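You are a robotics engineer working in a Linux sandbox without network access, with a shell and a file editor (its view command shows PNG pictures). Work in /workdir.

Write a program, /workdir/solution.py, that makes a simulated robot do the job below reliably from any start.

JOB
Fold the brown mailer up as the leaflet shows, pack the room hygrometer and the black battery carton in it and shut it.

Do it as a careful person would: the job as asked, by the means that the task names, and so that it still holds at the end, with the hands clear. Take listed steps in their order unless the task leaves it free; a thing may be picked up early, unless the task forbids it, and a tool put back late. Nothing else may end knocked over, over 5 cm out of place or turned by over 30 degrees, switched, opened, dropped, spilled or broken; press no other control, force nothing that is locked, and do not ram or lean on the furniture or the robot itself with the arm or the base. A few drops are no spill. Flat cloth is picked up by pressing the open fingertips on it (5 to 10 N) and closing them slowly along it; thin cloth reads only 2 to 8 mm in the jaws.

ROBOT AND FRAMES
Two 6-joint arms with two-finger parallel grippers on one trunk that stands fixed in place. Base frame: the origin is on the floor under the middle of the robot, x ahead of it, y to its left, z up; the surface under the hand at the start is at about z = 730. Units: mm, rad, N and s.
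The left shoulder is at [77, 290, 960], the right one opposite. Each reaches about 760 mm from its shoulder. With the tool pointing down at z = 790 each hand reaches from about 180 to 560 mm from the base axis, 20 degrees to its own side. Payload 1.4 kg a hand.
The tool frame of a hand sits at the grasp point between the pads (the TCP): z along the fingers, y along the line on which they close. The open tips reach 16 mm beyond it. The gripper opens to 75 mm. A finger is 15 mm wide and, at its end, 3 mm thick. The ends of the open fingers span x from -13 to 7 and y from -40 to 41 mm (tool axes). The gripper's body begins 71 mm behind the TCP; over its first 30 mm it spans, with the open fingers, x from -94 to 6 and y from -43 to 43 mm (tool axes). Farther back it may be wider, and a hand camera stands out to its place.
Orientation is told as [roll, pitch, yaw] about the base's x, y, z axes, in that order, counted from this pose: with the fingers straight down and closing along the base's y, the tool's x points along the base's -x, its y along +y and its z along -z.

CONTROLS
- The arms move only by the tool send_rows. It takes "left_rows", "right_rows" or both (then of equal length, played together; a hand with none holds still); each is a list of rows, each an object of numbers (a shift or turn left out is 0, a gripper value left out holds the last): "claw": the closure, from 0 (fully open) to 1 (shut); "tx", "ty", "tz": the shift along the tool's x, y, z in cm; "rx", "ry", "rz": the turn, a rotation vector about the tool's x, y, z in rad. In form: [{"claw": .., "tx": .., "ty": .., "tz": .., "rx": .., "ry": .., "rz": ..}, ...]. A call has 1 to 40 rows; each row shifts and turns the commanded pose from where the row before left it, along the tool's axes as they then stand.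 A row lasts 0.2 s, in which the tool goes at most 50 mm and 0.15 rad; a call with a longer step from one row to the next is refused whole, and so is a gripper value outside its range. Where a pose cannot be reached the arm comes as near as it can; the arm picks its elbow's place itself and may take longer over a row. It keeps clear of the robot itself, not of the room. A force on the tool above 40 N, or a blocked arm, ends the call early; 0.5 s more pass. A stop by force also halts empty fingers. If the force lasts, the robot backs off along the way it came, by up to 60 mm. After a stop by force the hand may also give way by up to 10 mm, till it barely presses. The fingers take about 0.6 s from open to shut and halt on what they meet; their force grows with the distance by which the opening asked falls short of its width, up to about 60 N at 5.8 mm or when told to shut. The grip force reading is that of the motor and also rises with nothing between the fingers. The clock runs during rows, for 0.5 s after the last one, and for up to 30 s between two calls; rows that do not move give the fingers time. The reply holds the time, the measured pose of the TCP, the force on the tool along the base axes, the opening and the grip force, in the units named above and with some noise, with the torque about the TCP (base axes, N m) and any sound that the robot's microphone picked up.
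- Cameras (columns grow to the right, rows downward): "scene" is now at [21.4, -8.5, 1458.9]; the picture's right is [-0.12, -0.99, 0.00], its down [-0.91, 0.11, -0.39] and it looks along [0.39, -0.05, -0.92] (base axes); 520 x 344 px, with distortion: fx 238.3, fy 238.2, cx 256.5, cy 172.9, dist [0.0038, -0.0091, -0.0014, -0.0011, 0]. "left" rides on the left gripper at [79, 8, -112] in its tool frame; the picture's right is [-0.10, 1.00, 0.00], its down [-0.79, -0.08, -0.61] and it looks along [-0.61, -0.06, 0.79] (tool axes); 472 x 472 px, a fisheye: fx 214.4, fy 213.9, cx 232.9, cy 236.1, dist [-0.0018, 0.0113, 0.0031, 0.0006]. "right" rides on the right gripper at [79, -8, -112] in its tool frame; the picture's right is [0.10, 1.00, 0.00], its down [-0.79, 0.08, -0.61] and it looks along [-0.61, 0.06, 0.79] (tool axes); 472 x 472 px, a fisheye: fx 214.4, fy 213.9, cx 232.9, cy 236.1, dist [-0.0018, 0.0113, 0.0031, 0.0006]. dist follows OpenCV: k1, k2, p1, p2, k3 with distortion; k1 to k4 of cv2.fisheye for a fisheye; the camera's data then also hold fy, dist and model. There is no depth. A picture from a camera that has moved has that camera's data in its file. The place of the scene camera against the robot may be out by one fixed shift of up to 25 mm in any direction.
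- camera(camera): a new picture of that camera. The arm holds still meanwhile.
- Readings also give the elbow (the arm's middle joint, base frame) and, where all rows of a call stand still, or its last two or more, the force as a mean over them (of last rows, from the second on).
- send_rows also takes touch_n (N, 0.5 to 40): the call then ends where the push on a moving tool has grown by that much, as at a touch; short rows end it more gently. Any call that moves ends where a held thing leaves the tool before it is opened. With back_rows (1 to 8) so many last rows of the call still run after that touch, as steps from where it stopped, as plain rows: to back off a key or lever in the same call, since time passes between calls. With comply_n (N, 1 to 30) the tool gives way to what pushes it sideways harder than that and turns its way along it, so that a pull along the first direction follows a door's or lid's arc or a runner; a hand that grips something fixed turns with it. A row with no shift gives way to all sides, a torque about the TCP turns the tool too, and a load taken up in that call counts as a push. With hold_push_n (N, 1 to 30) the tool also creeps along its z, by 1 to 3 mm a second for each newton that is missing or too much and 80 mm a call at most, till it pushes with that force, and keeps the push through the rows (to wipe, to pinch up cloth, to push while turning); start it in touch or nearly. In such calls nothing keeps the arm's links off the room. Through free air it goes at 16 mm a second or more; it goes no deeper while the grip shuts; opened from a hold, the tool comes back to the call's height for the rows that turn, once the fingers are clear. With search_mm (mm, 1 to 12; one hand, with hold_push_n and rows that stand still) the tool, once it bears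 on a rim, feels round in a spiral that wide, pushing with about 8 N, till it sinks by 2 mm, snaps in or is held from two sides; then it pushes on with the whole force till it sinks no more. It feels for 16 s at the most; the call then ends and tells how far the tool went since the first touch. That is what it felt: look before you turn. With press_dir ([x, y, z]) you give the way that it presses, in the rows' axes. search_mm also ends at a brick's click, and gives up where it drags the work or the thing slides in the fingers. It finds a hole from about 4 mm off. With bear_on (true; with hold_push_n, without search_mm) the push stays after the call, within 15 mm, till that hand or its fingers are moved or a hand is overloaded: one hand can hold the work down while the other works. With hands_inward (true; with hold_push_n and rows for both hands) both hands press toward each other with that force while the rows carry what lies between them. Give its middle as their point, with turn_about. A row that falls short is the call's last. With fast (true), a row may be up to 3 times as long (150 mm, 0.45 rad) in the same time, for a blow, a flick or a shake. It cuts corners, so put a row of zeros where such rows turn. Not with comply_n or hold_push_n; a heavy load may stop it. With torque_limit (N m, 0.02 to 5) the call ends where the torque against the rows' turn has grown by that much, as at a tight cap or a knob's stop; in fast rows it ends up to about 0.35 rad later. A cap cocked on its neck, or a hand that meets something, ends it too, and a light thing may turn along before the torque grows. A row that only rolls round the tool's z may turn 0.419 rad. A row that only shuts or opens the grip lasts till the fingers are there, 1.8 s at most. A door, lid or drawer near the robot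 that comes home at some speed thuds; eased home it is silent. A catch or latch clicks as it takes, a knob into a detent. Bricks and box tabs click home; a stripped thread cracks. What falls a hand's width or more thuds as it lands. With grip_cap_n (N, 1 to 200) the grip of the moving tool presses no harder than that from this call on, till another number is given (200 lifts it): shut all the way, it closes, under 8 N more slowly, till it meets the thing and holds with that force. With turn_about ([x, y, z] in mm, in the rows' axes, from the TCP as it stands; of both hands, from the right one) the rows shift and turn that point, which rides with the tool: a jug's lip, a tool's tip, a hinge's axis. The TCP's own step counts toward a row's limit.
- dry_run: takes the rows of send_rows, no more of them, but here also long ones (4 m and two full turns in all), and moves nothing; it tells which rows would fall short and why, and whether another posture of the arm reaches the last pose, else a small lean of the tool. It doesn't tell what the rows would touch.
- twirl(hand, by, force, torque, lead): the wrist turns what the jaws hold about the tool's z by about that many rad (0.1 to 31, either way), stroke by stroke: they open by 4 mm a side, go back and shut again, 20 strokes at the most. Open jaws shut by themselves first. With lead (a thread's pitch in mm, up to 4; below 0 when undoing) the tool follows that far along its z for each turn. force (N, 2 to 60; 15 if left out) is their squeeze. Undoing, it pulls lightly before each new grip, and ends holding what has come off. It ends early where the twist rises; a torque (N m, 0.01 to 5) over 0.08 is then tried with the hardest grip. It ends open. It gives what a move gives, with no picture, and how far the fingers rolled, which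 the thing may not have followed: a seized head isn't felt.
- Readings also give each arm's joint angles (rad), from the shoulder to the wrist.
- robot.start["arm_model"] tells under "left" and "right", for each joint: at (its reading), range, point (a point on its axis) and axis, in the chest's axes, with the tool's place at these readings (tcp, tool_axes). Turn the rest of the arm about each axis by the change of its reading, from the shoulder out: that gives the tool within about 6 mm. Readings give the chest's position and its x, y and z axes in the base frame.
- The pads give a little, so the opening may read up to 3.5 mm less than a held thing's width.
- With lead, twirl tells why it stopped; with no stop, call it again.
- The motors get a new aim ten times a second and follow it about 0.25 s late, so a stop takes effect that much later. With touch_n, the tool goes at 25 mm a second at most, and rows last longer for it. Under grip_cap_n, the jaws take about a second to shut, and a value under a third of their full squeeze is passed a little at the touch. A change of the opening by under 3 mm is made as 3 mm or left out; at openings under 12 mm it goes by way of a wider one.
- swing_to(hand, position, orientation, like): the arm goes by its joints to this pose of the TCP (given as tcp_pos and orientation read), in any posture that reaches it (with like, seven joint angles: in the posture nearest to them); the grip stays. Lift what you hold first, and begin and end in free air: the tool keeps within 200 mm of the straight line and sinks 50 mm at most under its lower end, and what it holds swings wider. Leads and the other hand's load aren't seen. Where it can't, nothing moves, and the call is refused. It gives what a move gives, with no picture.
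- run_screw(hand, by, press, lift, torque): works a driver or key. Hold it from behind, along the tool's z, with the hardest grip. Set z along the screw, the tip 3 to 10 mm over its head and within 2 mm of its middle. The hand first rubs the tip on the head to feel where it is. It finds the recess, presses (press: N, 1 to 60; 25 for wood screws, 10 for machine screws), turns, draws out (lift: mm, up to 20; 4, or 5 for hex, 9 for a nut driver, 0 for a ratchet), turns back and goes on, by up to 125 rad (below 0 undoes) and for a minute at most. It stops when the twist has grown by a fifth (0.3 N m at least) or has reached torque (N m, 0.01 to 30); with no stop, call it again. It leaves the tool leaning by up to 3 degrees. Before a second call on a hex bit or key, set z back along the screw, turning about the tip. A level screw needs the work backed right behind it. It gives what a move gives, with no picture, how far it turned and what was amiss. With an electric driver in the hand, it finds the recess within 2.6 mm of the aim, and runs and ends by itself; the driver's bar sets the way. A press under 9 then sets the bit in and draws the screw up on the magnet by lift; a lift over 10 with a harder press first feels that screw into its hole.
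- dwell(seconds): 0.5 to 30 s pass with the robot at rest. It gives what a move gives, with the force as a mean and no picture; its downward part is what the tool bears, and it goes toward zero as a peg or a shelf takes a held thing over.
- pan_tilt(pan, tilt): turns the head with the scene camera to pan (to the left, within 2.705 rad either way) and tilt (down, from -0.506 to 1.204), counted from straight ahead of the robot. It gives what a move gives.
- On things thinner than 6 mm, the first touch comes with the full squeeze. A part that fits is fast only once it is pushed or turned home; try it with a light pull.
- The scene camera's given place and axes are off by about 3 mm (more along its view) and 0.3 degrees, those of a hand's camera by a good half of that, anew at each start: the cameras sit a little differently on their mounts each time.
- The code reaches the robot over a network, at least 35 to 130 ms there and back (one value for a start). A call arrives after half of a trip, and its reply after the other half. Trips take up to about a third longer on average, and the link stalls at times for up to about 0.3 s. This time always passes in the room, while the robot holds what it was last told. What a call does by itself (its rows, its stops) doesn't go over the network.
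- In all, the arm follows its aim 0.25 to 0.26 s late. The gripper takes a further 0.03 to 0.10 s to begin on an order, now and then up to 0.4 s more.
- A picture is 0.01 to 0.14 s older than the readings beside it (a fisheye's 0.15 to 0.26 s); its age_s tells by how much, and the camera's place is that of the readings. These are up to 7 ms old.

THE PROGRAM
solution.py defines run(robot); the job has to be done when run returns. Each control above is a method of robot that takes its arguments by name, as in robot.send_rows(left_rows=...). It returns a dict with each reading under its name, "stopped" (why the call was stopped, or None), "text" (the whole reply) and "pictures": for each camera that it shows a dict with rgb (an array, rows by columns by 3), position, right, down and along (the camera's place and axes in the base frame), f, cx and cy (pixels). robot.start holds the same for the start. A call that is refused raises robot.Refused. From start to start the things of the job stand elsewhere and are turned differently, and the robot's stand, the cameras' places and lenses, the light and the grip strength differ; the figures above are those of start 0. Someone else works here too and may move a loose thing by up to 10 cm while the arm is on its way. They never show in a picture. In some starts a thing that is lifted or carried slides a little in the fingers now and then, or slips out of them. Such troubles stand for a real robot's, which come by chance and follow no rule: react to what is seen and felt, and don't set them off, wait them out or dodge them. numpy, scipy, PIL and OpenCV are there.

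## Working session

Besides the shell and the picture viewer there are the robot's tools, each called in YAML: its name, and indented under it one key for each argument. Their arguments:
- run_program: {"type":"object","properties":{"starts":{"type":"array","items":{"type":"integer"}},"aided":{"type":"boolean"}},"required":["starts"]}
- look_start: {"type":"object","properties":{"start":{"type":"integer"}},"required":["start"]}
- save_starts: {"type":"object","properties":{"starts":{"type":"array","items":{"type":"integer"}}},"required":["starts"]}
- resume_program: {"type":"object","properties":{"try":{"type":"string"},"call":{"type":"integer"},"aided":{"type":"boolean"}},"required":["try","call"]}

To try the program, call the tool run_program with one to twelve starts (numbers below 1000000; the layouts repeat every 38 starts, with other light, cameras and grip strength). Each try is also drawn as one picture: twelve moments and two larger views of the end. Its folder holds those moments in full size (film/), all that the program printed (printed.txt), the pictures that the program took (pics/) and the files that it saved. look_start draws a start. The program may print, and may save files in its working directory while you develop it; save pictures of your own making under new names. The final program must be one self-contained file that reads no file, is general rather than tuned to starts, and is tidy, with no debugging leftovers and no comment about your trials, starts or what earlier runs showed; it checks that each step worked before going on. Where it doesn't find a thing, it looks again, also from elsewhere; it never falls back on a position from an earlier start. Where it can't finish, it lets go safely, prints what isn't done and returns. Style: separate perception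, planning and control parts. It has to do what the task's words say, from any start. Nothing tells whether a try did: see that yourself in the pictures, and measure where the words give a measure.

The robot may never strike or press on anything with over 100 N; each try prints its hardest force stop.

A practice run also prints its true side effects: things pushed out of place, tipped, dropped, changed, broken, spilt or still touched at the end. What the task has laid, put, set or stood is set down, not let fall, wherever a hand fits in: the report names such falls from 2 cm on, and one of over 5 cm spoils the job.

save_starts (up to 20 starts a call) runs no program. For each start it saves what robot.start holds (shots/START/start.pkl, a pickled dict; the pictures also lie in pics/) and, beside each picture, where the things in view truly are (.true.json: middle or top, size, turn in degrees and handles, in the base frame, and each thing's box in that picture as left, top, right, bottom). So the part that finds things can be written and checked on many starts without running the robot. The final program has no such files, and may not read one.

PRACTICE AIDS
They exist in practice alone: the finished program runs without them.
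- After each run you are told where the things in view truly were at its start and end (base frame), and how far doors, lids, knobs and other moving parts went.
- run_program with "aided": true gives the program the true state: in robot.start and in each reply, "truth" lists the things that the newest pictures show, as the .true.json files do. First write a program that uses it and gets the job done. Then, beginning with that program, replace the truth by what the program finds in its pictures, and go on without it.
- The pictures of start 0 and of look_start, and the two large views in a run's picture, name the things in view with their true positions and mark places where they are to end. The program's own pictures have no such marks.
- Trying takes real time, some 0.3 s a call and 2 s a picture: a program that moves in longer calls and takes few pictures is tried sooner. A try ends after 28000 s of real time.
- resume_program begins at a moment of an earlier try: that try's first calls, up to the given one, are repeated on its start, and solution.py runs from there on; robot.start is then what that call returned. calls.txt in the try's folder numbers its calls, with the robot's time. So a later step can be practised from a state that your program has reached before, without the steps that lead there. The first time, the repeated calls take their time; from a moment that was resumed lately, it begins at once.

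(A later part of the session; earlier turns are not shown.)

```bash
cd /workdir; cat src/e_control.py
```

```text
from d_plan import *

# ============================================================================================
# Control: keyframes in the box frame, played on soft joints
# ============================================================================================

JOINT_STIFFNESS = vec(78, 75, 75, 15, 13, 10)
PARKED = {hand: vec(270, 480 * side, 970) for hand, side in SIDE.items()}


class Trouble(Exception):
    """A step did not go as planned."""


def joint_play(points):
    """The dead band of each joint; the shoulder's grows with the lever of the arm's weight."""
    return vec(0.003, 0.003 + norm((points[4] - points[1])[:2]) / 22000, 0.012, 0.011, 0.010, 0.010)


class Arm:
    """What one arm has been told. Its command leads the wanted joint angles by the bend that the
    wanted force causes and by the friction's dead band, and it keeps off the trunk."""

    def __init__(self, hand, reply):
        self.hand, self.gap, self.tip = hand, OPEN, TIP
        self.restart(*read_pose(reply, hand))

    def restart(self, p, axes):
        self.command = p, axes
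        self.q = self.wanted = self.loaded = solve_joints(self.hand, p, axes)
        self.drift, self.bias, self.force = np.zeros(6), np.zeros(6), NO_FORCE

    def lead(self, q, force, tip):
        p, axes, points, joints = chain(self.hand, q)
        loaded = q + self.bias + np.cross(joints, p + axes @ tip - points) @ force / 1000 / JOINT_STIFFNESS
        self.drift = np.clip(self.drift + (loaded - self.loaded) / 0.002, -1, 1)
        self.wanted, self.loaded, self.force, self.tip = q, loaded, force, tip
        p, axes = chain(self.hand, np.clip(loaded + self.drift * joint_play(points), JOINT_LOW + 0.01, JOINT_HIGH - 0.01))[:2]
        for _ in range(3):
            gap, away = trunk_gap(self.hand, p, axes)
            p = p + away * max(0, 3 - gap)
        return p, axes

    def rows_needed(self, p, axes):
        return max(norm(p - self.command[0]) / 49, norm(rotvec_of(self.command[1].T @ axes)) / 0.147)

    def rows_to(self, p, axes, gap, count):
        start, start_axes = self.command
        spin, rows = rotvec_of(start_axes.T @ axes) / count, []
        for k in range(count):
            shift = (start_axes @ turn(spin * k)).T @ (p - start) / count / 10
            rows.append(dict(zip(("tx", "ty", "tz", "rx", "ry", "rz", "claw"), map(float, [*shift, *spin, np.clip(1 - gap / OPEN, 0, 1)]))))
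        self.command, self.gap = (p, axes), gap
        return rows


class Rig:
    """The robot, with what is believed about it and about the box."""

    def __init__(self, robot):
        self.robot, self.reply, self.belief = robot, robot.start, Belief()
        self.arms = {hand: Arm(hand, robot.start) for hand in SIDE}
        self.clicks, self.strength, self.overview, self.first_seen = 0, 0.0, None, None
        self.laden, self.last_seen = None, {}

    def in_box(self, hand, q, tip):
        p, axes = self.belief.true_pose(hand, q)
        return self.belief.axes.T @ (p + axes @ tip - self.belief.origin), self.belief.axes.T @ axes

    def where(self, hand, tip=None):
        arm = self.arms[hand]
        return self.in_box(hand, arm.q, arm.tip if tip is None else tip)

    def aim(self, hand, tip=None):
        arm = self.arms[hand]
        return self.in_box(hand, arm.wanted, arm.tip if tip is None else tip)

    def gap(self, hand):
        return self.reply[hand + "_finger_gap"]

    def height(self, hand):
        return self.reply[hand + "_tcp_pos"][2]

    def squeeze(self, hand):
        return self.reply[hand + "_finger_force"]

    def force(self, hand):
        """The force that the hand has been told to push with."""
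        return self.belief.axes.T @ self.arms[hand].force

    def torque(self, hand):
        return self.belief.axes.T @ self.reply[hand + "_wrist_torque"]

    def joints(self, hand, p, axes, tip=TIP):
        axes = self.belief.axes @ axes
        return self.belief.joints_for(hand, self.belief.origin + self.belief.axes @ p - axes @ tip, axes,
                                      self.arms[hand].wanted)

    def joints_near(self, hand, p, axes, tip, q):
        """Joint angles within the limits and off the trunk that bring the tip to p, with the tool a little tilted."""
        def miss(q):
            there, turned_axes = self.in_box(hand, q, tip)
            crowding = max(0, 5 - trunk_gap(hand, *chain(hand, q)[:2])[0])
            return np.r_[there - p, 30 * rotvec_of(axes.T @ turned_axes), crowding]

        low, high = self.belief.limits(hand) + vec(0.02, -0.02)[:, None]
        best = least_squares(miss, np.clip(q, low, high), bounds=(low, high), max_nfev=25)
        if norm(best.fun[:3]) > 4 or norm(best.fun[3:6]) > 30 * rad(20):
            raise Trouble(f"the {hand} hand cannot reach far enough")
        return best.x

    def reaches(self, hand, key, margin=0.04):
        tip = self.arms[hand].tip if key.tip is None else key.tip
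        return bool(joint_margin(self.joints(hand, key.p, key.axes, tip), self.belief.limits(hand)) > margin)

    def plan(self, hand, keys):
        """One state of the arm for each row: joints, force, tip and gap."""
        arm, states = self.arms[hand], []
        q, force, tip, gap = arm.wanted, arm.force, arm.tip, arm.gap

        def reach(p, axes):
            joints = self.joints(hand, p, axes, tip)
            if joint_margin(joints, self.belief.limits(hand)) > 0.02 and trunk_gap(hand, *chain(hand, joints)[:2])[0] > 0:
                return joints
            return self.joints_near(hand, p, axes, tip, q if joints is None else joints)

        for key in keys:
            tip = tip if key.tip is None else vec(*key.tip)
            p, axes = self.in_box(hand, q, tip)
            shift = np.zeros(3) if key.p is None else vec(*key.p) - p
            spin = np.zeros(3) if key.axes is None else rotvec_of(axes.T @ key.axes)
            push = np.zeros(3) if key.force is None else self.belief.axes @ vec(*key.force) - force
            widen = 0 if key.gap is None else key.gap - gap
            stride = reach(p + shift, axes @ turn(spin)) - q
            count = key.rows or int(np.ceil(max(0.1, norm(shift) / (35 if key.swing else key.pace), norm(spin) / 0.12,
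                                                norm(push) / 5, np.abs(stride).max() / 0.12)))
            for t in np.arange(1, count + 1) / count:
                joints = q + stride * t if key.swing else reach(p + shift * t, axes @ turn(spin * t))
                states.append((joints, force + push * t, tip, gap + widen * t))
            q, force, gap = q + stride, force + push, gap + widen
        return states

    def play(self, keys, rest=1, carrying=False, **options):
        """Plays keyframes for one or both hands, then rests for some rows. Card that slides in the
        jaws ends a call early, and so does a jolt. Unless something is being carried, the rest is then
        played on; after a stop by force only once, and only if the hands are still on their way."""
        plans = {hand: self.plan(hand, keys[hand]) for hand in keys}
        swinging = [hand for hand in keys if any(key.swing for key in keys[hand])]
        for hand in swinging:
            self.arms[hand].bias, self.belief.residue[hand] = np.zeros(6), np.zeros(6)
        k, length, least, jolts = 0, max(map(len, plans.values())) + rest, 1, int(not swinging)
        while k < length:
            rows, played = {hand: [] for hand in plans}, []
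            while k < length and len(played) < 32:
                states = {hand: plan[min(k, len(plan) - 1)] for hand, plan in plans.items()}
                goals = {hand: self.arms[hand].lead(*states[hand][:3]) for hand in plans}
                count = int(np.ceil(max(least, *(self.arms[hand].rows_needed(*goals[hand]) for hand in plans))))
                for hand in plans:
                    rows[hand] += self.arms[hand].rows_to(*goals[hand], states[hand][3], count)
                k, least = k + 1, 1
                played += [k] * count
            stop = self.send(rows, options)
            if not stop:
                continue
            for hand, arm in self.arms.items():
                if hand in keys or self.reply["stopped"]:
                    arm.command = read_pose(self.reply, hand)
            row = re.search(r"row (\d+)", stop)
            k = min(played[min(int(row[1]), len(played)) - 1] if row else k, length - 1)
            astray = max(norm(chain(hand, plan[min(k, len(plan) - 1)][0])[0] - self.arms[hand].command[0])
                         for hand, plan in plans.items())
            slid = "left the tool" in stop
            if carrying or not (slid or row and jolts and astray < 20):
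                for hand in keys:
                    self.arms[hand].restart(*read_pose(self.reply, hand))
                raise Trouble(stop)
            least, jolts, options = 4, jolts - (not slid), {}
            plans = {hand: plans.get(hand) or self.plan(hand, [Key()]) for hand in SIDE}

    def send(self, rows, options):
        """Returns why the rows were cut short, if they were."""
        self.read(self.robot.send_rows(**{hand + "_rows": rows[hand] for hand in rows}, **options))
        return self.reply["stopped"] or ("a pose was out of reach" if "out of reach" in self.reply["text"] else None)

    def read(self, reply):
        self.reply = reply
        self.clicks += len(re.findall(r"heard:.*click", reply["text"]))
        self.strength = max(self.strength, *map(self.squeeze, SIDE))
        for hand, arm in self.arms.items():
            q = solve_joints(hand, *read_pose(reply, hand))
            arm.q = arm.wanted if q is None else q

    def move(self, hand, *keys, **options):
        self.play({hand: keys}, **options)

    def trim(self, hand, *keys, **options):
        """Moves on from rest in free air, making up for what the arm now lags."""
        arm = self.arms[hand]
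        arm.bias = arm.bias + 0.7 * np.clip(arm.wanted - arm.q, -0.02, 0.02)
        self.move(hand, *(keys or [Key()]), **options)

    def follow(self, hand, key, **options):
        """Like trim, under load: it also makes up for what the load bends the arm."""
        arm = self.arms[hand]
        arm.bias = np.clip(arm.bias + 0.8 * (arm.wanted - arm.q), -0.16, 0.16)
        self.move(hand, key, **options)

    def park(self, *hands):
        """Swings hands out to the sides, where they hide nothing and are in nobody's way."""
        box, keys = self.belief.axes, {}
        for hand in hands:
            p, axes = self.aim(hand, TIP)
            aside = Key(at(hand, 250, min(p[1], -10), max(p[2], 110)), axes, tip=TIP)
            keys[hand] = [hover(box.T @ (PARKED[hand] - self.belief.origin), box.T @ TOOL_DOWN)]
            if self.belief.folds["B"] > 30 and abs(p[0]) < 250 and self.reaches(hand, aside):
                keys[hand].insert(0, aside)
        self.play(keys)

    def home(self, hand):
        """Parks a hand by the robot's own swing, which also tells where its command stands."""
        self.read(self.robot.swing_to(hand=hand, position=PARKED[hand].tolist(), orientation=[0, 0, 0]))
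        self.arms[hand].restart(*(read_pose(self.reply, hand) if self.reply["stopped"] else (PARKED[hand], TOOL_DOWN)))

    def picture(self, name):
        return self.robot.camera(camera=name)["pictures"][name]

    def view(self, name, picture):
        if name not in SIDE:
            return View(picture)
        tcp, axes = read_pose(self.reply, name)
        mount = self.belief.mount
        if mount[name] is None and self.gap(name) > OPEN - 0.6:
            mount[name] = mount_offset(picture, tcp, axes)
        return View(picture, tcp, 0.0 if mount[name] is None else axes @ mount[name])

    def look(self, name, guesses=({},), picture=None, places=None):
        """Updates the belief from a picture, trying each guess at the folds and at the box's place."""
        view = self.view(name, picture or self.picture(name))
        q = self.arms[name].q if name in SIDE else None
        noise = 0.3 if q is None else 1 + norm(self.arms[name].force) / 10
        return self.belief.update(name, view, q, noise, guesses, places or [self.belief.place])

    def see(self, hand, guesses=({},)):
        """Looks with a hand's camera; where the box is not as believed, searches ever farther."""
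        picture = self.picture(hand)
        fit = self.look(hand, guesses, picture)
        if not fit:
            self.belief.disturb(12, 4)
            fit = self.look(hand, guesses, picture)
        if not fit:
            afar = self.search(guesses)
            fit = self.look(hand, guesses, picture) or afar
        return fit

    def search(self, guesses=({},)):
        """Finds the box again with the scene camera."""
        picture, here = self.picture("scene"), self.belief.place
        self.belief.disturb(20, 7)
        around = [here + vec(x, y, yaw) for x in range(-100, 101, 50) for y in range(-100, 101, 50) for yaw in (-15, 0, 15)]
        fit = self.look("scene", guesses, picture) or self.look("scene", guesses[:1], picture, around)
        if not fit:
            raise Trouble("the mailer was not found")
        return fit

    def approach(self, hand, key, *before, guesses=({},)):
        """Swings to a pose in free air and looks from there; follows the box if it has been moved."""
        for _ in range(3):
            self.move(hand, *before, key)
            self.see(hand, guesses)
            if norm(self.where(hand)[0] - key.p) < 20:
                return
            before = ()

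    def top_view(self, name, picture, corner, cell, shape):
        if name in SIDE:
            view, error = self.view(name, picture), self.belief.arm_error(name, self.arms[name].q)
        else:
            view, error = View(picture), self.belief.mean[self.belief.ERROR[name]]
        return TopView(view.placed(vec(0, 0, 0, *error)), view.rgb, corner, cell, shape)

    def table(self):
        return Table(self.top_view("scene", self.overview, *WHOLE_TABLE), *self.first_seen)
```

```bash
cd /workdir; cp -r src src_bak_0145; cat dev/lg.py; wc -l runs/117_start54/log.txt; python3 dev/lg.py 117 54 1 110 210
```

```text
import sys,re
r,s,a,b=map(int,sys.argv[1:5]);n=0;w=int(sys.argv[5]) if len(sys.argv)>5 else 150
for l in open(f'/workdir/runs/{r:03d}_start{s}/log.txt'):
    m=re.match(r'(?:== mark )?(\d+) ',l)
    if m: n=int(m[1])
    if a<=n<=b and ' place ' not in l: print(re.sub(r' +',' ',l.rstrip())[:w])
605 runs/117_start54/log.txt
1 survey:44 l 265,482,239 e-5,2,-1 F-3,0,-1 g75 r 269,-481,239 e-1,-1,-1 F4,-2,1 g75 box425,52,1,y161
3 LOOK s q0.66 c0 n173 s91,12,-66,-91 at 413,66,-199 box-16,9,1,y-0
3 SPOT s ometer 388,340,-6 off -8,11,y-1
3 SPOT s carton 400,-312,126 off -15,16,y-8
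== mark 3 raise_front 413,66,-199 t3
4 drag:110 l 1,-144,65 e1,4,-5 F5,1,0 g75 r 149,144,69 e2,1,-1 F0,0,1 g75 box-16,9,1,y-0
5 LOOK l q0.58 c1 n71 tip 13,-152,66 box-6,4,1,y-0
6 LOOK r q0.59 c1 n74 tip 155,144,67 box-6,3,1,y-0
7 drag:115 l 5,-148,1 e5,0,1 F1,-1,9 g0/40 r 146,147,0 e-1,3,0 F3,2,9 g0/40 box-6,3,1,y-0 CLEAR -8,135,18
8 drag:118 l 80,-98,1 e-24,7,0 r2,5,0 F-6,-3,5 g0/40 r 9,159,-2 e2,-14,-2 F5,3,5 g0/39 box-64,-2,2,y19
9 catch_up:99 l 92,-92,1 e-30,6,0 r2,6,0 F-8,-4,5 g0/40 r 9,158,-1 e-1,-16,-1 r-3,0,0 F-1,-3,4 g0/39 box-64,-2,2,y19
10 drag:124 l 1,-119,70 e1,-2,0 F0,0,-1 g75 r 127,128,69 e1,0,-1 F0,0,-2 g75 box-46,64,2,y-26
11 LOOK l q0.16 BAD c4 n90 tip 1,-119,70 box-46,64,2,y-26
11 LOOK l q0.16 BAD c4 n84 tip 1,-119,70 box-46,64,2,y-26
12 LOOK s q0.18 BAD c1 n112 at 412,75,-154 box-46,64,2,y-26
12 LOOK s q0.61 c1 n111 s-55,-56,-58,-42,-58 at 476,44,-180 box-5,6,2,y0
12 LOOK l q0.61 c1 n88 tip 120,-138,68 box-4,5,2,y0
13 LOOK r q0.60 c0 n110 tip 121,138,70 box-4,4,2,y0
14 drag:110 l 1,-149,69 e1,-1,-1 F6,-2,0 g75 r 148,143,68 e1,0,-2 F-2,-2,-2 g75 box-4,4,2,y0
15 LOOK l q0.59 c1 n70 tip 0,-149,69 box-4,4,2,y0
16 LOOK r q0.61 c0 n88 tip 148,142,68 box-4,4,2,y0
17 drag:115 l 2,-148,0 e2,0,0 F0,0,10 g0/41 r 148,144,-2 e1,0,-2 F-1,-1,9 g0/40 box-4,4,2,y0
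18 drag:118 l 99,-83,1 e-30,7,1 r1,6,0 F-7,-2,3 g0/41 r 59,178,-2 e27,-11,0 r-1,-6,0 F8,0,6 g0/39 box-31,29,2,y10
19 catch_up:99 l 118,-71,1 e-28,11,1 r2,6,0 F-7,-1,4 g0/42 r 30,175,-2 e17,-9,-1 r-1,-4,0 F8,2,7 g0/39 box-46,20,2,y15
20 drag:124 l 6,-116,69 e1,-1,-1 F0,0,-2 g75 r 124,130,69 e1,-1,-1 F1,0,-1 g75 box-46,74,2,y-30
21 LOOK l q0.10 BAD c2 n83 tip 6,-116,69 box-46,74,2,y-30
21 LOOK l q0.10 BAD c3 n70 tip 6,-116,69 box-46,74,2,y-30
22 LOOK s q0.13 BAD c2 n105 at 439,41,-135 box-46,74,2,y-30
22 LOOK s q0.66 c2 n97 s-53,-59,-71,-53,-65 at 518,26,-165 box-3,6,2,y0
22 LOOK l q0.63 c2 n50 tip 137,-135,67 box-2,5,2,y0
23 LOOK r q0.54 c0 n96 tip 118,138,69 box-2,5,2,y0
24 drag:110 l 2,-148,70 e2,0,-1 F4,-2,0 g75 r 147,143,66 e0,-1,-4 F-5,-1,-2 g75 box-2,5,2,y0
25 LOOK l q0.63 c1 n87 tip 3,-147,69 box-2,5,2,y0
26 LOOK r q0.64 c0 n92 tip 146,142,66 box-2,5,2,y0
27 drag:115 l 4,-147,-1 e4,1,-1 F0,1,11 g0/39 r 147,142,-3 e1,-2,-3 F-1,-1,9 g0/44 box-2,5,2,y0
28 drag:118 l 176,-98,0 e-18,17,1 r3,4,0 F-7,1,3 g0/39 r 136,148,-1 e39,-15,1 r-2,-9,-1 F9,2,7 g0/44 box2,17,2,y3
29 catch_up:99 l 192,-89,0 e-11,19,1 r4,3,0 F-3,1,2 g0/39 r 124,145,-2 e46,-13,1 r-2,-10,-1 F9,3,7 g0/44 box1,15,2,y3
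30 catch_up:99 l 193,-90,0 e-3,21,1 r4,1,0 F0,0,1 g0/39 r 38,139,18 e-22,-13,20 r-2,5,-8 F11,1,10 g0/3 box-35,6,2,y7 CLEAR 31,91,0 ['stopped in row 4 (right hand): the force on the tool passed ']
31 drag:124 l 18,-116,69 e0,1,-1 F0,0,-1 g0/39 r 92,146,44 e16,-18,-26 r-4,-4,5 F4,-3,-2 g0 box-52,106,2,y-41 CLEAR 29,113,0 ['right hand out of reach, approached as far as the arm can: row 7 (row 7: joint 4 at
!! Trouble in raising the front wall: a pose was out of reach ['raise_front:61', 'lay_out:39', 'drag:124', 'play:176']
32 let_go:25 r 94,146,47 e4,-11,-56 r-3,-4,0 F-3,2,-2 g40 box-52,106,2,y-41 CLEAR 282,108,1 ['right hand out of reach, approached as far as the arm can: row 5 (row 5: joint 4 at its end (1 is at the shoulder); 
33 rise:41 r 92,148,58 e-2,2,-52 F-4,2,-1 g75 box-52,106,2,y-41 CLEAR 280,104,1 ['right hand out of reach, approached as far as the arm can: row 1 (row 1: joint 4 at its end (1 is at the shoulder); short by 22.
34 <lambda>:44 r 184,216,133 e-324,89,-107 r-6,3,50 F-2,4,-1 g75 box-52,106,2,y-41 ['right hand out of reach, approached as far as the arm can: row 4 (row 4: joint 4 at its end (1 is at the shoulder); short by 
35 <lambda>:44 r 496,121,224 e312,-95,91 r2,-4,-48 F0,2,1 g75 box-52,106,2,y-41
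36 let_go:25 l 20,-126,135 e2,1,7 F0,0,-1 g75 box-52,106,2,y-41
37 rise:41 l 20,-125,156 e2,2,8 F1,0,-2 g75 box-52,106,2,y-41
38 <lambda>:44 l -322,-355,243 e3,-2,3 F-1,1,-2 g75 box-52,106,2,y-41 [spacer -492,-203,13,y30]
39 <lambda>:44 l -320,-361,221 e6,-7,-20 F-3,1,0 g75 box-52,106,2,y-41
40 LOOK s q0.11 BAD c4 n182 at 414,22,-120 box-52,106,2,y-41 [spacer -536,-127,13,y30] F~-0(0)/0.1
40 LOOK s q0.66 c5 n182 s-91,-92,-101,-81,-96 at 527,18,-161 box-3,5,2,y-0 F~0(0)/0.7
41 overlook:63 l 182,-177,209 e4,2,-1 F2,-3,-1 g75 box-3,5,2,y-0
42 LOOK l q0.61 c1 n128 s58,58,56,49,31 tip 184,-176,209 box-2,6,2,y-0 F~-2(0)/0.7
43 take_stock:81 l 93,-521,239 e2,0,-1 F0,0,-2 g75 box-2,6,2,y-0
44 overlook:63 r 252,28,207 e0,-1,-3 F2,1,-1 g75 box-2,6,2,y-0 [spacer -176,-502,13,y71]
45 LOOK r q0.62 c0 n103 s53,53,51,38,39 tip 252,27,208 box-2,5,2,y-0 F~0(0)/0.6
46 take_stock:81 r 410,389,243 e2,4,3 F-1,2,0 g75 box-2,5,2,y-0 [spacer -217,-487,13,y71]
== mark 46 raise_front 528,18,-161 t129
47 lay_out:40 l 93,-521,239 e1,0,-1 F-3,-1,1 g75 box-2,5,2,y-0
== mark 47 pinch_front 528,18,-161 t131
48 pinch_front:148 r 90,-139,26 e6,-4,-5 F4,3,1 g75 box-2,5,2,y-0
49 LOOK r q0.56 c5 n104 tip 94,-137,24 box-1,6,2,y-0
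50 pinch_front:151 r 83,-133,11 e-1,2,-1 F4,2,0 g75 box-1,6,2,y-0
51 pinch_front:152 r 93,-133,-9 e9,2,-9 F0,0,27 g74 box-1,6,2,y-0
52 pinch_front:155 r 93,-133,-7 e9,2,-7 F0,0,19 g75 box-1,6,2,y-0
53 pinch_front:155 r 93,-133,-7 e9,3,-7 F0,-1,21 g75 box-1,6,2,y-0
54 pinch_front:155 r 93,-133,-7 e9,3,-7 F0,-2,21 g75 box-1,6,2,y-0
55 pinch_front:155 r 93,-133,-7 e9,3,-7 F0,-1,21 g75 box-1,6,2,y-0
56 pinch_front:155 r 93,-133,-7 e9,3,-7 F0,-2,20 g75 box-1,6,2,y-0
57 pinch_front:155 r 93,-133,-7 e9,3,-7 F0,-2,20 g75 box-1,6,2,y-0
58 pinch_front:155 r 93,-133,-7 e9,3,-7 F1,-3,21 g75 box-1,6,2,y-0
59 pinch_front:155 r 93,-133,-7 e9,3,-7 F0,-4,20 g75 box-1,6,2,y-0
60 pinch_front:156 r 93,-133,-7 e9,3,-7 r3,0,2 F0,-4,21 g72/6 box-1,6,2,y-0
61 pinch_front:159 r 89,-62,-3 e5,-1,-2 F0,-3,20 g68/11 box-1,6,2,y-0 F=4
62 pinch_front:159 r 91,-62,-4 e7,-2,-3 F2,-3,20 g68/13 box-1,6,1,y-0 F=13
63 pinch_front:159 r 89,-60,-4 e5,0,-3 F0,-1,16 g54 box-1,6,2,y-0 F=8
64 pinch_front:159 r 90,-58,-9 e6,2,-8 F2,0,20 g31 box-1,6,2,y-0
65 pinch_front:160 r 90,-60,-10 e6,0,-9 F0,0,17 g5 box-1,5,2,y-0
66 pinch_front:162 r 81,-61,73 e-3,-1,4 F4,2,-1 g75 box0,6,2,y-0
67 LOOK r q0.58 c0 n112 s51,49,50,50 tip 77,-62,74 box-3,6,2,y-0 F~7(8)/0.4
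68 lay_out:40 l 91,-519,239 e1,0,-1 F-1,-1,0 g75 box-3,6,2,y-0
== mark 68 pinch_front 526,19,-161 t166
69 pinch_front:148 r 88,-136,34 e4,-1,-5 F3,3,0 g75 box-3,6,2,y-0
70 LOOK r q0.59 c2 n111 tip 90,-134,33 box-2,7,2,y-0
71 pinch_front:151 r 82,-136,15 e-2,-1,3 F2,2,2 g75 box-2,7,2,y-0
72 pinch_front:152 r 95,-133,-11 e11,2,-11 F1,-1,26 g75 box-2,7,2,y-0
73 pinch_front:155 r 93,-133,-7 e9,2,-7 F1,0,23 g75 box-2,7,2,y-0
74 pinch_front:155 r 93,-133,-7 e9,2,-7 F1,-1,22 g75 box-2,7,2,y-0
75 pinch_front:155 r 93,-133,-7 e9,2,-7 F1,-1,21 g75 box-2,7,2,y-0
76 pinch_front:155 r 93,-133,-7 e9,2,-7 F0,-2,22 g75 box-2,7,2,y-0
77 pinch_front:155 r 93,-133,-7 e9,2,-7 F0,-1,21 g75 box-2,7,2,y-0
78 pinch_front:155 r 93,-133,-7 e9,2,-7 F2,-2,21 g75 box-2,7,2,y-0
79 pinch_front:155 r 93,-133,-7 e9,2,-7 F0,-3,22 g75 box-2,7,2,y-0
80 pinch_front:155 r 93,-132,-7 e9,2,-7 F0,-4,21 g75 box-2,7,2,y-0
81 pinch_front:156 r 94,-132,-7 e10,2,-7 F1,-3,21 g70/7 box-3,5,2,y-0
82 pinch_front:159 r 91,-61,-5 e7,-1,-4 F0,-3,21 g69/5 box-3,5,2,y-0 F=11
83 pinch_front:159 r 91,-61,-5 e7,-1,-4 F2,-2,22 g68/12 box-3,5,2,y-0 F=19
84 pinch_front:159 r 89,-63,-3 e5,-3,-2 F2,-1,18 g61/8 box-4,7,2,y1 F=34
85 pinch_front:159 r 92,-65,-4 e8,-5,-3 F3,1,23 g58/13 box-3,8,2,y1 F=53
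86 pinch_front:160 r 90,-67,-1 e6,-6,0 F3,2,24 g58/14 box-3,8,2,y1
87 pinch_front:162 r 84,-60,68 e0,1,-1 F3,2,0 g75 box-3,9,2,y1 F=25
88 LOOK r q0.59 c3 n115 s47,46,52,49 tip 80,-64,69 box-4,7,2,y0 F~24(25)/0.5
89 lay_out:40 l 85,-522,239 e2,0,-1 F-2,0,-1 g75 box-4,7,2,y0
== mark 89 pinch_front 526,17,-160 t197
90 pinch_front:148 r 86,-130,54 e2,0,-3 F3,2,1 g75 box-4,7,2,y0
91 LOOK r q0.57 c1 n126 tip 87,-128,53 box-4,8,2,y0
92 pinch_front:151 r 84,-128,11 e0,1,-1 F0,0,2 g68 box-4,8,2,y0 F=21
93 pinch_front:152 r 94,-128,-10 e10,1,-10 F2,1,27 g68 box-4,8,2,y0
94 pinch_front:155 r 92,-127,-6 e8,3,-6 F0,0,20 g68 box-4,8,2,y0
95 pinch_front:155 r 91,-126,-6 e7,4,-6 F1,-1,21 g68 box-4,8,2,y0
96 pinch_front:155 r 91,-126,-6 e7,4,-6 F0,-1,21 g68 box-4,8,2,y0
97 pinch_front:155 r 91,-126,-6 e7,4,-6 F0,0,21 g68 box-4,8,2,y0
98 pinch_front:155 r 91,-126,-6 e7,4,-6 F0,-1,21 g68 box-4,8,2,y0
99 pinch_front:155 r 91,-126,-6 e7,4,-6 F0,0,21 g68 box-4,8,1,y0
100 pinch_front:155 r 91,-126,-6 e7,4,-6 F0,-1,21 g68 box-4,8,1,y0
101 pinch_front:155 r 91,-126,-6 e7,4,-6 F0,-3,22 g68 box-4,8,2,y0
102 pinch_front:155 r 91,-126,-6 e7,4,-6 F0,-4,23 g68 box-4,8,2,y0
103 pinch_front:156 r 92,-126,-6 e8,4,-6 r3,0,1 F1,-4,21 g66/6 box-4,8,2,y0
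104 pinch_front:159 r 89,-59,-4 e5,2,-2 F1,-2,21 g66/5 box-4,8,2,y0 F=25
105 pinch_front:159 r 90,-59,-4 e6,1,-2 F2,-1,22 g63/10 box-4,8,2,y0 F=34
106 pinch_front:159 r 88,-61,-2 e4,-1,-1 F0,-2,18 g57/6 box-4,9,2,y0 F=50
107 pinch_front:159 r 88,-64,-2 e4,-4,0 F4,2,23 g54/14 box-4,9,2,y0 F=69
108 pinch_front:160 r 88,-66,-1 e4,-5,1 F3,2,24 g54/14 box-4,9,2,y0
109 pinch_front:162 r 82,-58,0 e-2,2,-68 r-40,1,2 F0,1,2 g56 box-5,10,1,y0 F=67 ['stopped in row 4 (right hand): the force on the tool passed ']
110 pinch_front:162 l 85,-522,240 e2,0,0 F-1,-1,0 g75 r 87,-63,65 e3,-3,-3 F4,2,0 g75 box-6,10,2,y0 F=36
```

```bash
cd /workdir; cat src/a_geometry.py; ls runs/117_start54 runs/117_start54/film
```

```text
"""Folds the brown mailer, packs the hygrometer and the battery carton in it and shuts it.

Lengths are in mm and fold angles in degrees. The box frame lies on the table under the middle of
the mailer's bottom: u to the right, v toward the lid, z up.
"""
import re
from contextlib import suppress

import cv2
import numpy as np
from scipy.ndimage import gaussian_filter1d, maximum_filter1d
from scipy.optimize import least_squares
from scipy.spatial.transform import Rotation

# ============================================================================================
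# Geometry: rotations, the arms, the mailer
# ============================================================================================

rad, deg, norm = np.radians, np.degrees, np.linalg.norm


def vec(*values):
    return np.array(values, float)


def turn(rotvec):
    return cv2.Rodrigues(np.array(rotvec, float))[0]


def rotvec_of(matrix):
    return Rotation.from_matrix(matrix).as_rotvec()


def about(axis, angle):
    """The rotation by an angle in degrees."""
    return turn(np.array(axis, float) * rad(angle))


def wrapped(angle, period=360):
    return (angle + period / 2) % period - period / 2


X, Y, UP = np.eye(3)
TABLE_Z = 730.0
SIDE = {"left": 1.0, "right": -1.0}
OTHER = {"left": "right", "right": "left"}
TOOL_DOWN = np.diag([-1.0, 1.0, -1.0])
TOOL_IN_WRIST = np.array([[0, 0, 1.0], [0, 1, 0], [-1, 0, 0]])
WRIST = vec(44, 0, 166.3)
JOINT_LOW = vec(-2.583, -1.536, 0.42, -1.536, 0.035, -2.059)
JOINT_HIGH = vec(3.019, 2.059, 3.054, 1.536, 3.107, 2.059)
UPPER_ARM, FOREARM, FOREARM_KINK = 264.0, np.hypot(244.9, 60), np.arctan2(60, 244.9)


def shoulder(hand):
    return vec(60, 300 * SIDE[hand], 960)


def chain(hand, q):
    """TCP, tool axes, and a point and the axis of each joint."""
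    s = SIDE[hand]
    r1 = turn(-s * q[0] * UP)
    r2 = r1 @ turn(q[1] * Y)
    r3 = r2 @ turn((q[2] - np.pi / 2) * Y)
    r4 = r3 @ turn(q[3] * Y)
    r5 = r4 @ turn(s * (q[4] - np.pi / 2) * UP)
    r6 = r5 @ turn(-s * q[5] * X)
    links = [shoulder(hand), 20 * r1[:, 0], UPPER_ARM * r2[:, 2], r3 @ [244.9, 0, 60], 74 * r4[:, 0], np.zeros(3)]
    points = np.cumsum(links, axis=0)
    axes = np.array([-s * UP, r1[:, 1], r1[:, 1], r1[:, 1], s * r4[:, 2], -s * r5[:, 0]])
    return points[-1] + r6 @ TOOL_IN_WRIST @ WRIST, r6 @ TOOL_IN_WRIST, points, axes


def solve_joints(hand, p, axes):
    """The joint angles for a TCP pose, None if it is too far or too near."""
    s = SIDE[hand]
    wrist = p - axes @ WRIST - shoulder(hand)
    bearing = np.arctan2(wrist[1], wrist[0])
    r1 = turn(bearing * UP)
    along, wrist = r1.T @ axes[:, 2], r1.T @ wrist
    pitch = (np.arctan2(-along[2], along[0]) + np.pi / 2) % (2 * np.pi) - np.pi / 2
    yaw = np.arcsin(np.clip(along[1], -1, 1))
    out, rise = wrist[0] - 20 - 74 * np.cos(pitch), wrist[2] + 74 * np.sin(pitch)
    span = np.hypot(out, rise)
    at_shoulder = (UPPER_ARM**2 + span**2 - FOREARM**2) / (2 * UPPER_ARM * span)
    at_elbow = (UPPER_ARM**2 + FOREARM**2 - span**2) / (2 * UPPER_ARM * FOREARM)
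    if max(abs(at_shoulder), abs(at_elbow)) > 1:
        return None
    q2 = np.pi / 2 - np.arctan2(rise, out) - np.arccos(at_shoulder)
    q3 = np.pi - np.arccos(at_elbow) + FOREARM_KINK
    roll = (r1 @ turn(pitch * Y) @ turn(yaw * UP)).T @ axes @ TOOL_IN_WRIST.T
    return vec(-s * bearing, q2, q3, pitch - q2 - q3 + np.pi / 2, np.pi / 2 + s * yaw,
               -s * np.arctan2(roll[2, 1], roll[1, 1]))


def joint_margin(q, limits=(JOINT_LOW, JOINT_HIGH)):
    """How far the joints are from their limits, in rad; 200 mm of reach left in the elbow count as 1."""
    if q is None:
        return -1.0
    bends = vec(JOINT_LOW[2], q[2]) - FOREARM_KINK
    stretched, span = np.sqrt(UPPER_ARM**2 + FOREARM**2 + 2 * UPPER_ARM * FOREARM * np.cos(bends))
    return min((q - limits[0]).min(), (limits[1] - q).min(), (stretched - span) / 200)


def read_pose(reply, hand):
    axes = Rotation.from_euler("xyz", reply[hand + "_orientation"]).as_matrix() @ TOOL_DOWN
    return vec(*reply[hand + "_tcp_pos"]), axes


def tool(yaw=0.0, lean_u=0.0, lean_v=0.0):
    """Tool axes in the box frame. At yaw 0 the camera is in front and the jaws close along u;
    the leans are the degrees by which the fingers point toward +u and +v."""
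    return turn(rad(vec(lean_v, -lean_u, 0))) @ about(UP, yaw) @ np.array([[0, -1, 0], [-1, 0, 0], [0, 0, -1.0]])


CARD = 2.8
HALF_LENGTH, HALF_WIDTH, WALL, LID = 108.3, 66.5, 63.0, 129.6
EAR_U, WING_U = 104.9, 97.1


def die_line():
    """name -> (parent, outline on the flat blank). An outline runs anticlockwise and its panel
    hangs on the line from its last point to its first. F, B: front and back wall; L: lid; T: tuck
    flap; after l or r: fe, be: ears; o, t, i: outer wall, wall top, inner wall; w: lid wing."""
    panels = {
        "base": (None, [(-108.3, -66.5), (108.3, -66.5), (108.3, 66.5), (-108.3, 66.5)]),
        "F": ("base", [(-104.9, -66.5), (-104.9, -129.6), (-11, -129.6), (0, -119), (11, -129.6),
                       (104.9, -129.6), (104.9, -66.5)]),
        "B": ("base", [(104.9, 66.5), (104.9, 129.4), (-104.9, 129.4), (-104.9, 66.5)]),
        "L": ("B", [(97.1, 129.4), (97.1, 259), (-97.1, 259), (-97.1, 129.4)]),
        "T": ("L", [(93, 259), (93, 294), (87, 309), (72, 315), (-72, 315), (-87, 309), (-93, 294), (-93, 259)]),
    }
    ear = [(104.9, 70), (165, 70), (168, 72), (168, 111), (143, 125), (104.9, 127.5)]
    right = {
        "be": ("B", ear),
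        "fe": ("F", [(u, -v) for u, v in ear[::-1]]),
        "o": ("base", [(108.3, -67.8), (171.3, -67.8), (171.3, 67.8), (108.3, 67.8)]),
        "t": ("o", [(171.3, -64), (178.1, -64), (178.1, 64), (171.3, 64)]),
        "i": ("t", [(178.1, -64), (240, -62), (240, 62), (178.1, 64)]),
        "w": ("L", [(97.1, 131.5), (112, 136), (126, 146), (138, 160), (147, 177), (152, 195), (152, 233),
                    (97.1, 252)]),
    }
    for side, sign in (("r", 1), ("l", -1)):
        for name, (parent, outline) in right.items():
            mirrored = [(sign * u, v) for u, v in outline][::sign]
            panels[side + name] = (parent if parent in panels else side + parent, mirrored)
    return panels


PANELS = die_line()
NAMES = list(PANELS)
INDEX = {name: i for i, name in enumerate(NAMES)}
FOLDS = NAMES[1:]


def panel_frames(folds):
    """Rotation and shift of each panel from the flat blank's middle plane into the box frame."""
    turns, shifts = [np.eye(3)], [UP * CARD / 2]
    for name in FOLDS:
        parent, outline = PANELS[name]
        a, b, k = vec(*outline[-1], 0), vec(*outline[0], 0), INDEX[parent]
        fold = about((b - a) / norm(b - a), folds.get(name, 0.0))
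        turns.append(turns[k] @ fold)
        shifts.append(shifts[k] + turns[k] @ (a - fold @ a))
    return np.array(turns), np.array(shifts)


def on_panel(name, folds, u, v, off=0.0):
    """Where a point of the flat blank lies once folded; off is toward the inside of the box."""
    turns, shifts = panel_frames(folds)
    return turns[INDEX[name]] @ vec(u, v, off) + shifts[INDEX[name]]

runs/117_start54:
calls.txt
film
film.png
fit003s.jpg
fit005l.jpg
fit006r.jpg
fit011l.jpg
fit012l.jpg
fit012s.jpg
fit013r.jpg
fit015l.jpg
fit016r.jpg
fit021l.jpg
fit022l.jpg
fit022s.jpg
fit023r.jpg
fit025l.jpg
fit026r.jpg
fit040s.jpg
fit042l.jpg
fit045r.jpg
fit049r.jpg
fit067r.jpg
fit070r.jpg
fit088r.jpg
fit091r.jpg
fit111r.jpg
fit114r.jpg
fit134r.jpg
fit137r.jpg
fit156r.jpg
fit159r.jpg
fit178r.jpg
fit181r.jpg
fit202r.jpg
fit208s.jpg
fit210l.jpg
fit213r.jpg
fit217r.jpg
fit236r.jpg
fit239r.jpg
fit258r.jpg
fit261r.jpg
fit283r.jpg
fit286r.jpg
fit304r.jpg
fit307r.jpg
fit325r.jpg
fit328r.jpg
fit347r.jpg
fit350r.jpg
fit369r.jpg
fit375s.jpg
fit377l.jpg
fit380r.jpg
fit384r.jpg
fit394r.jpg
fit397r.jpg
fit416r.jpg
fit419r.jpg
fit439r.jpg
fit442r.jpg
fit461r.jpg
fit464r.jpg
fit483r.jpg
fit486r.jpg
fit507r.jpg
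fit510r.jpg
fit528r.jpg
joints.pkl
log.txt
pic003s.pkl
pic005l.pkl
pic006r.pkl
pic011l.pkl
pic012s.pkl
pic013r.pkl
pic015l.pkl
pic016r.pkl
pic021l.pkl
pic022s.pkl
pic023r.pkl
pic025l.pkl
pic026r.pkl
pic040s.pkl
pic042l.pkl
pic045r.pkl
pic049r.pkl
pic067r.pkl
pic070r.pkl
pic088r.pkl
pic091r.pkl
pic111r.pkl
pic114r.pkl
pic134r.pkl
pic137r.pkl
pic156r.pkl
pic159r.pkl
pic178r.pkl
pic181r.pkl
pic202r.pkl
pic208s.pkl
pic210l.pkl
pic213r.pkl
pic217r.pkl
pic236r.pkl
pic239r.pkl
pic258r.pkl
pic261r.pkl
pic283r.pkl
pic286r.pkl
pic304r.pkl
pic307r.pkl
pic325r.pkl
pic328r.pkl
pic347r.pkl
pic350r.pkl
pic369r.pkl
pic375s.pkl
pic377l.pkl
pic380r.pkl
pic384r.pkl
pic394r.pkl
pic397r.pkl
pic416r.pkl
pic419r.pkl
pic439r.pkl
pic442r.pkl
pic461r.pkl
pic464r.pkl
pic483r.pkl
pic486r.pkl
pic507r.pkl
pic510r.pkl
pic528r.pkl
pics
printed.txt
solution.py
state0.pkl
state112.pkl
state135.pkl
state157.pkl
state179.pkl
state214.pkl
state215.pkl
state237.pkl
state259.pkl
state284.pkl
state3.pkl
state305.pkl
state326.pkl
state348.pkl
state381.pkl
state382.pkl
state395.pkl
state417.pkl
state440.pkl
state46.pkl
state462.pkl
state47.pkl
state484.pkl
state508.pkl
state68.pkl
state89.pkl

runs/117_start54/film:
00_0s.png
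01_39s.png
02_68s.png
03_99s.png
04_164s.png
05_229s.png
06_284s.png
07_393s.png
08_543s.png
09_700s.png
10_778s.png
11_874s.png
```

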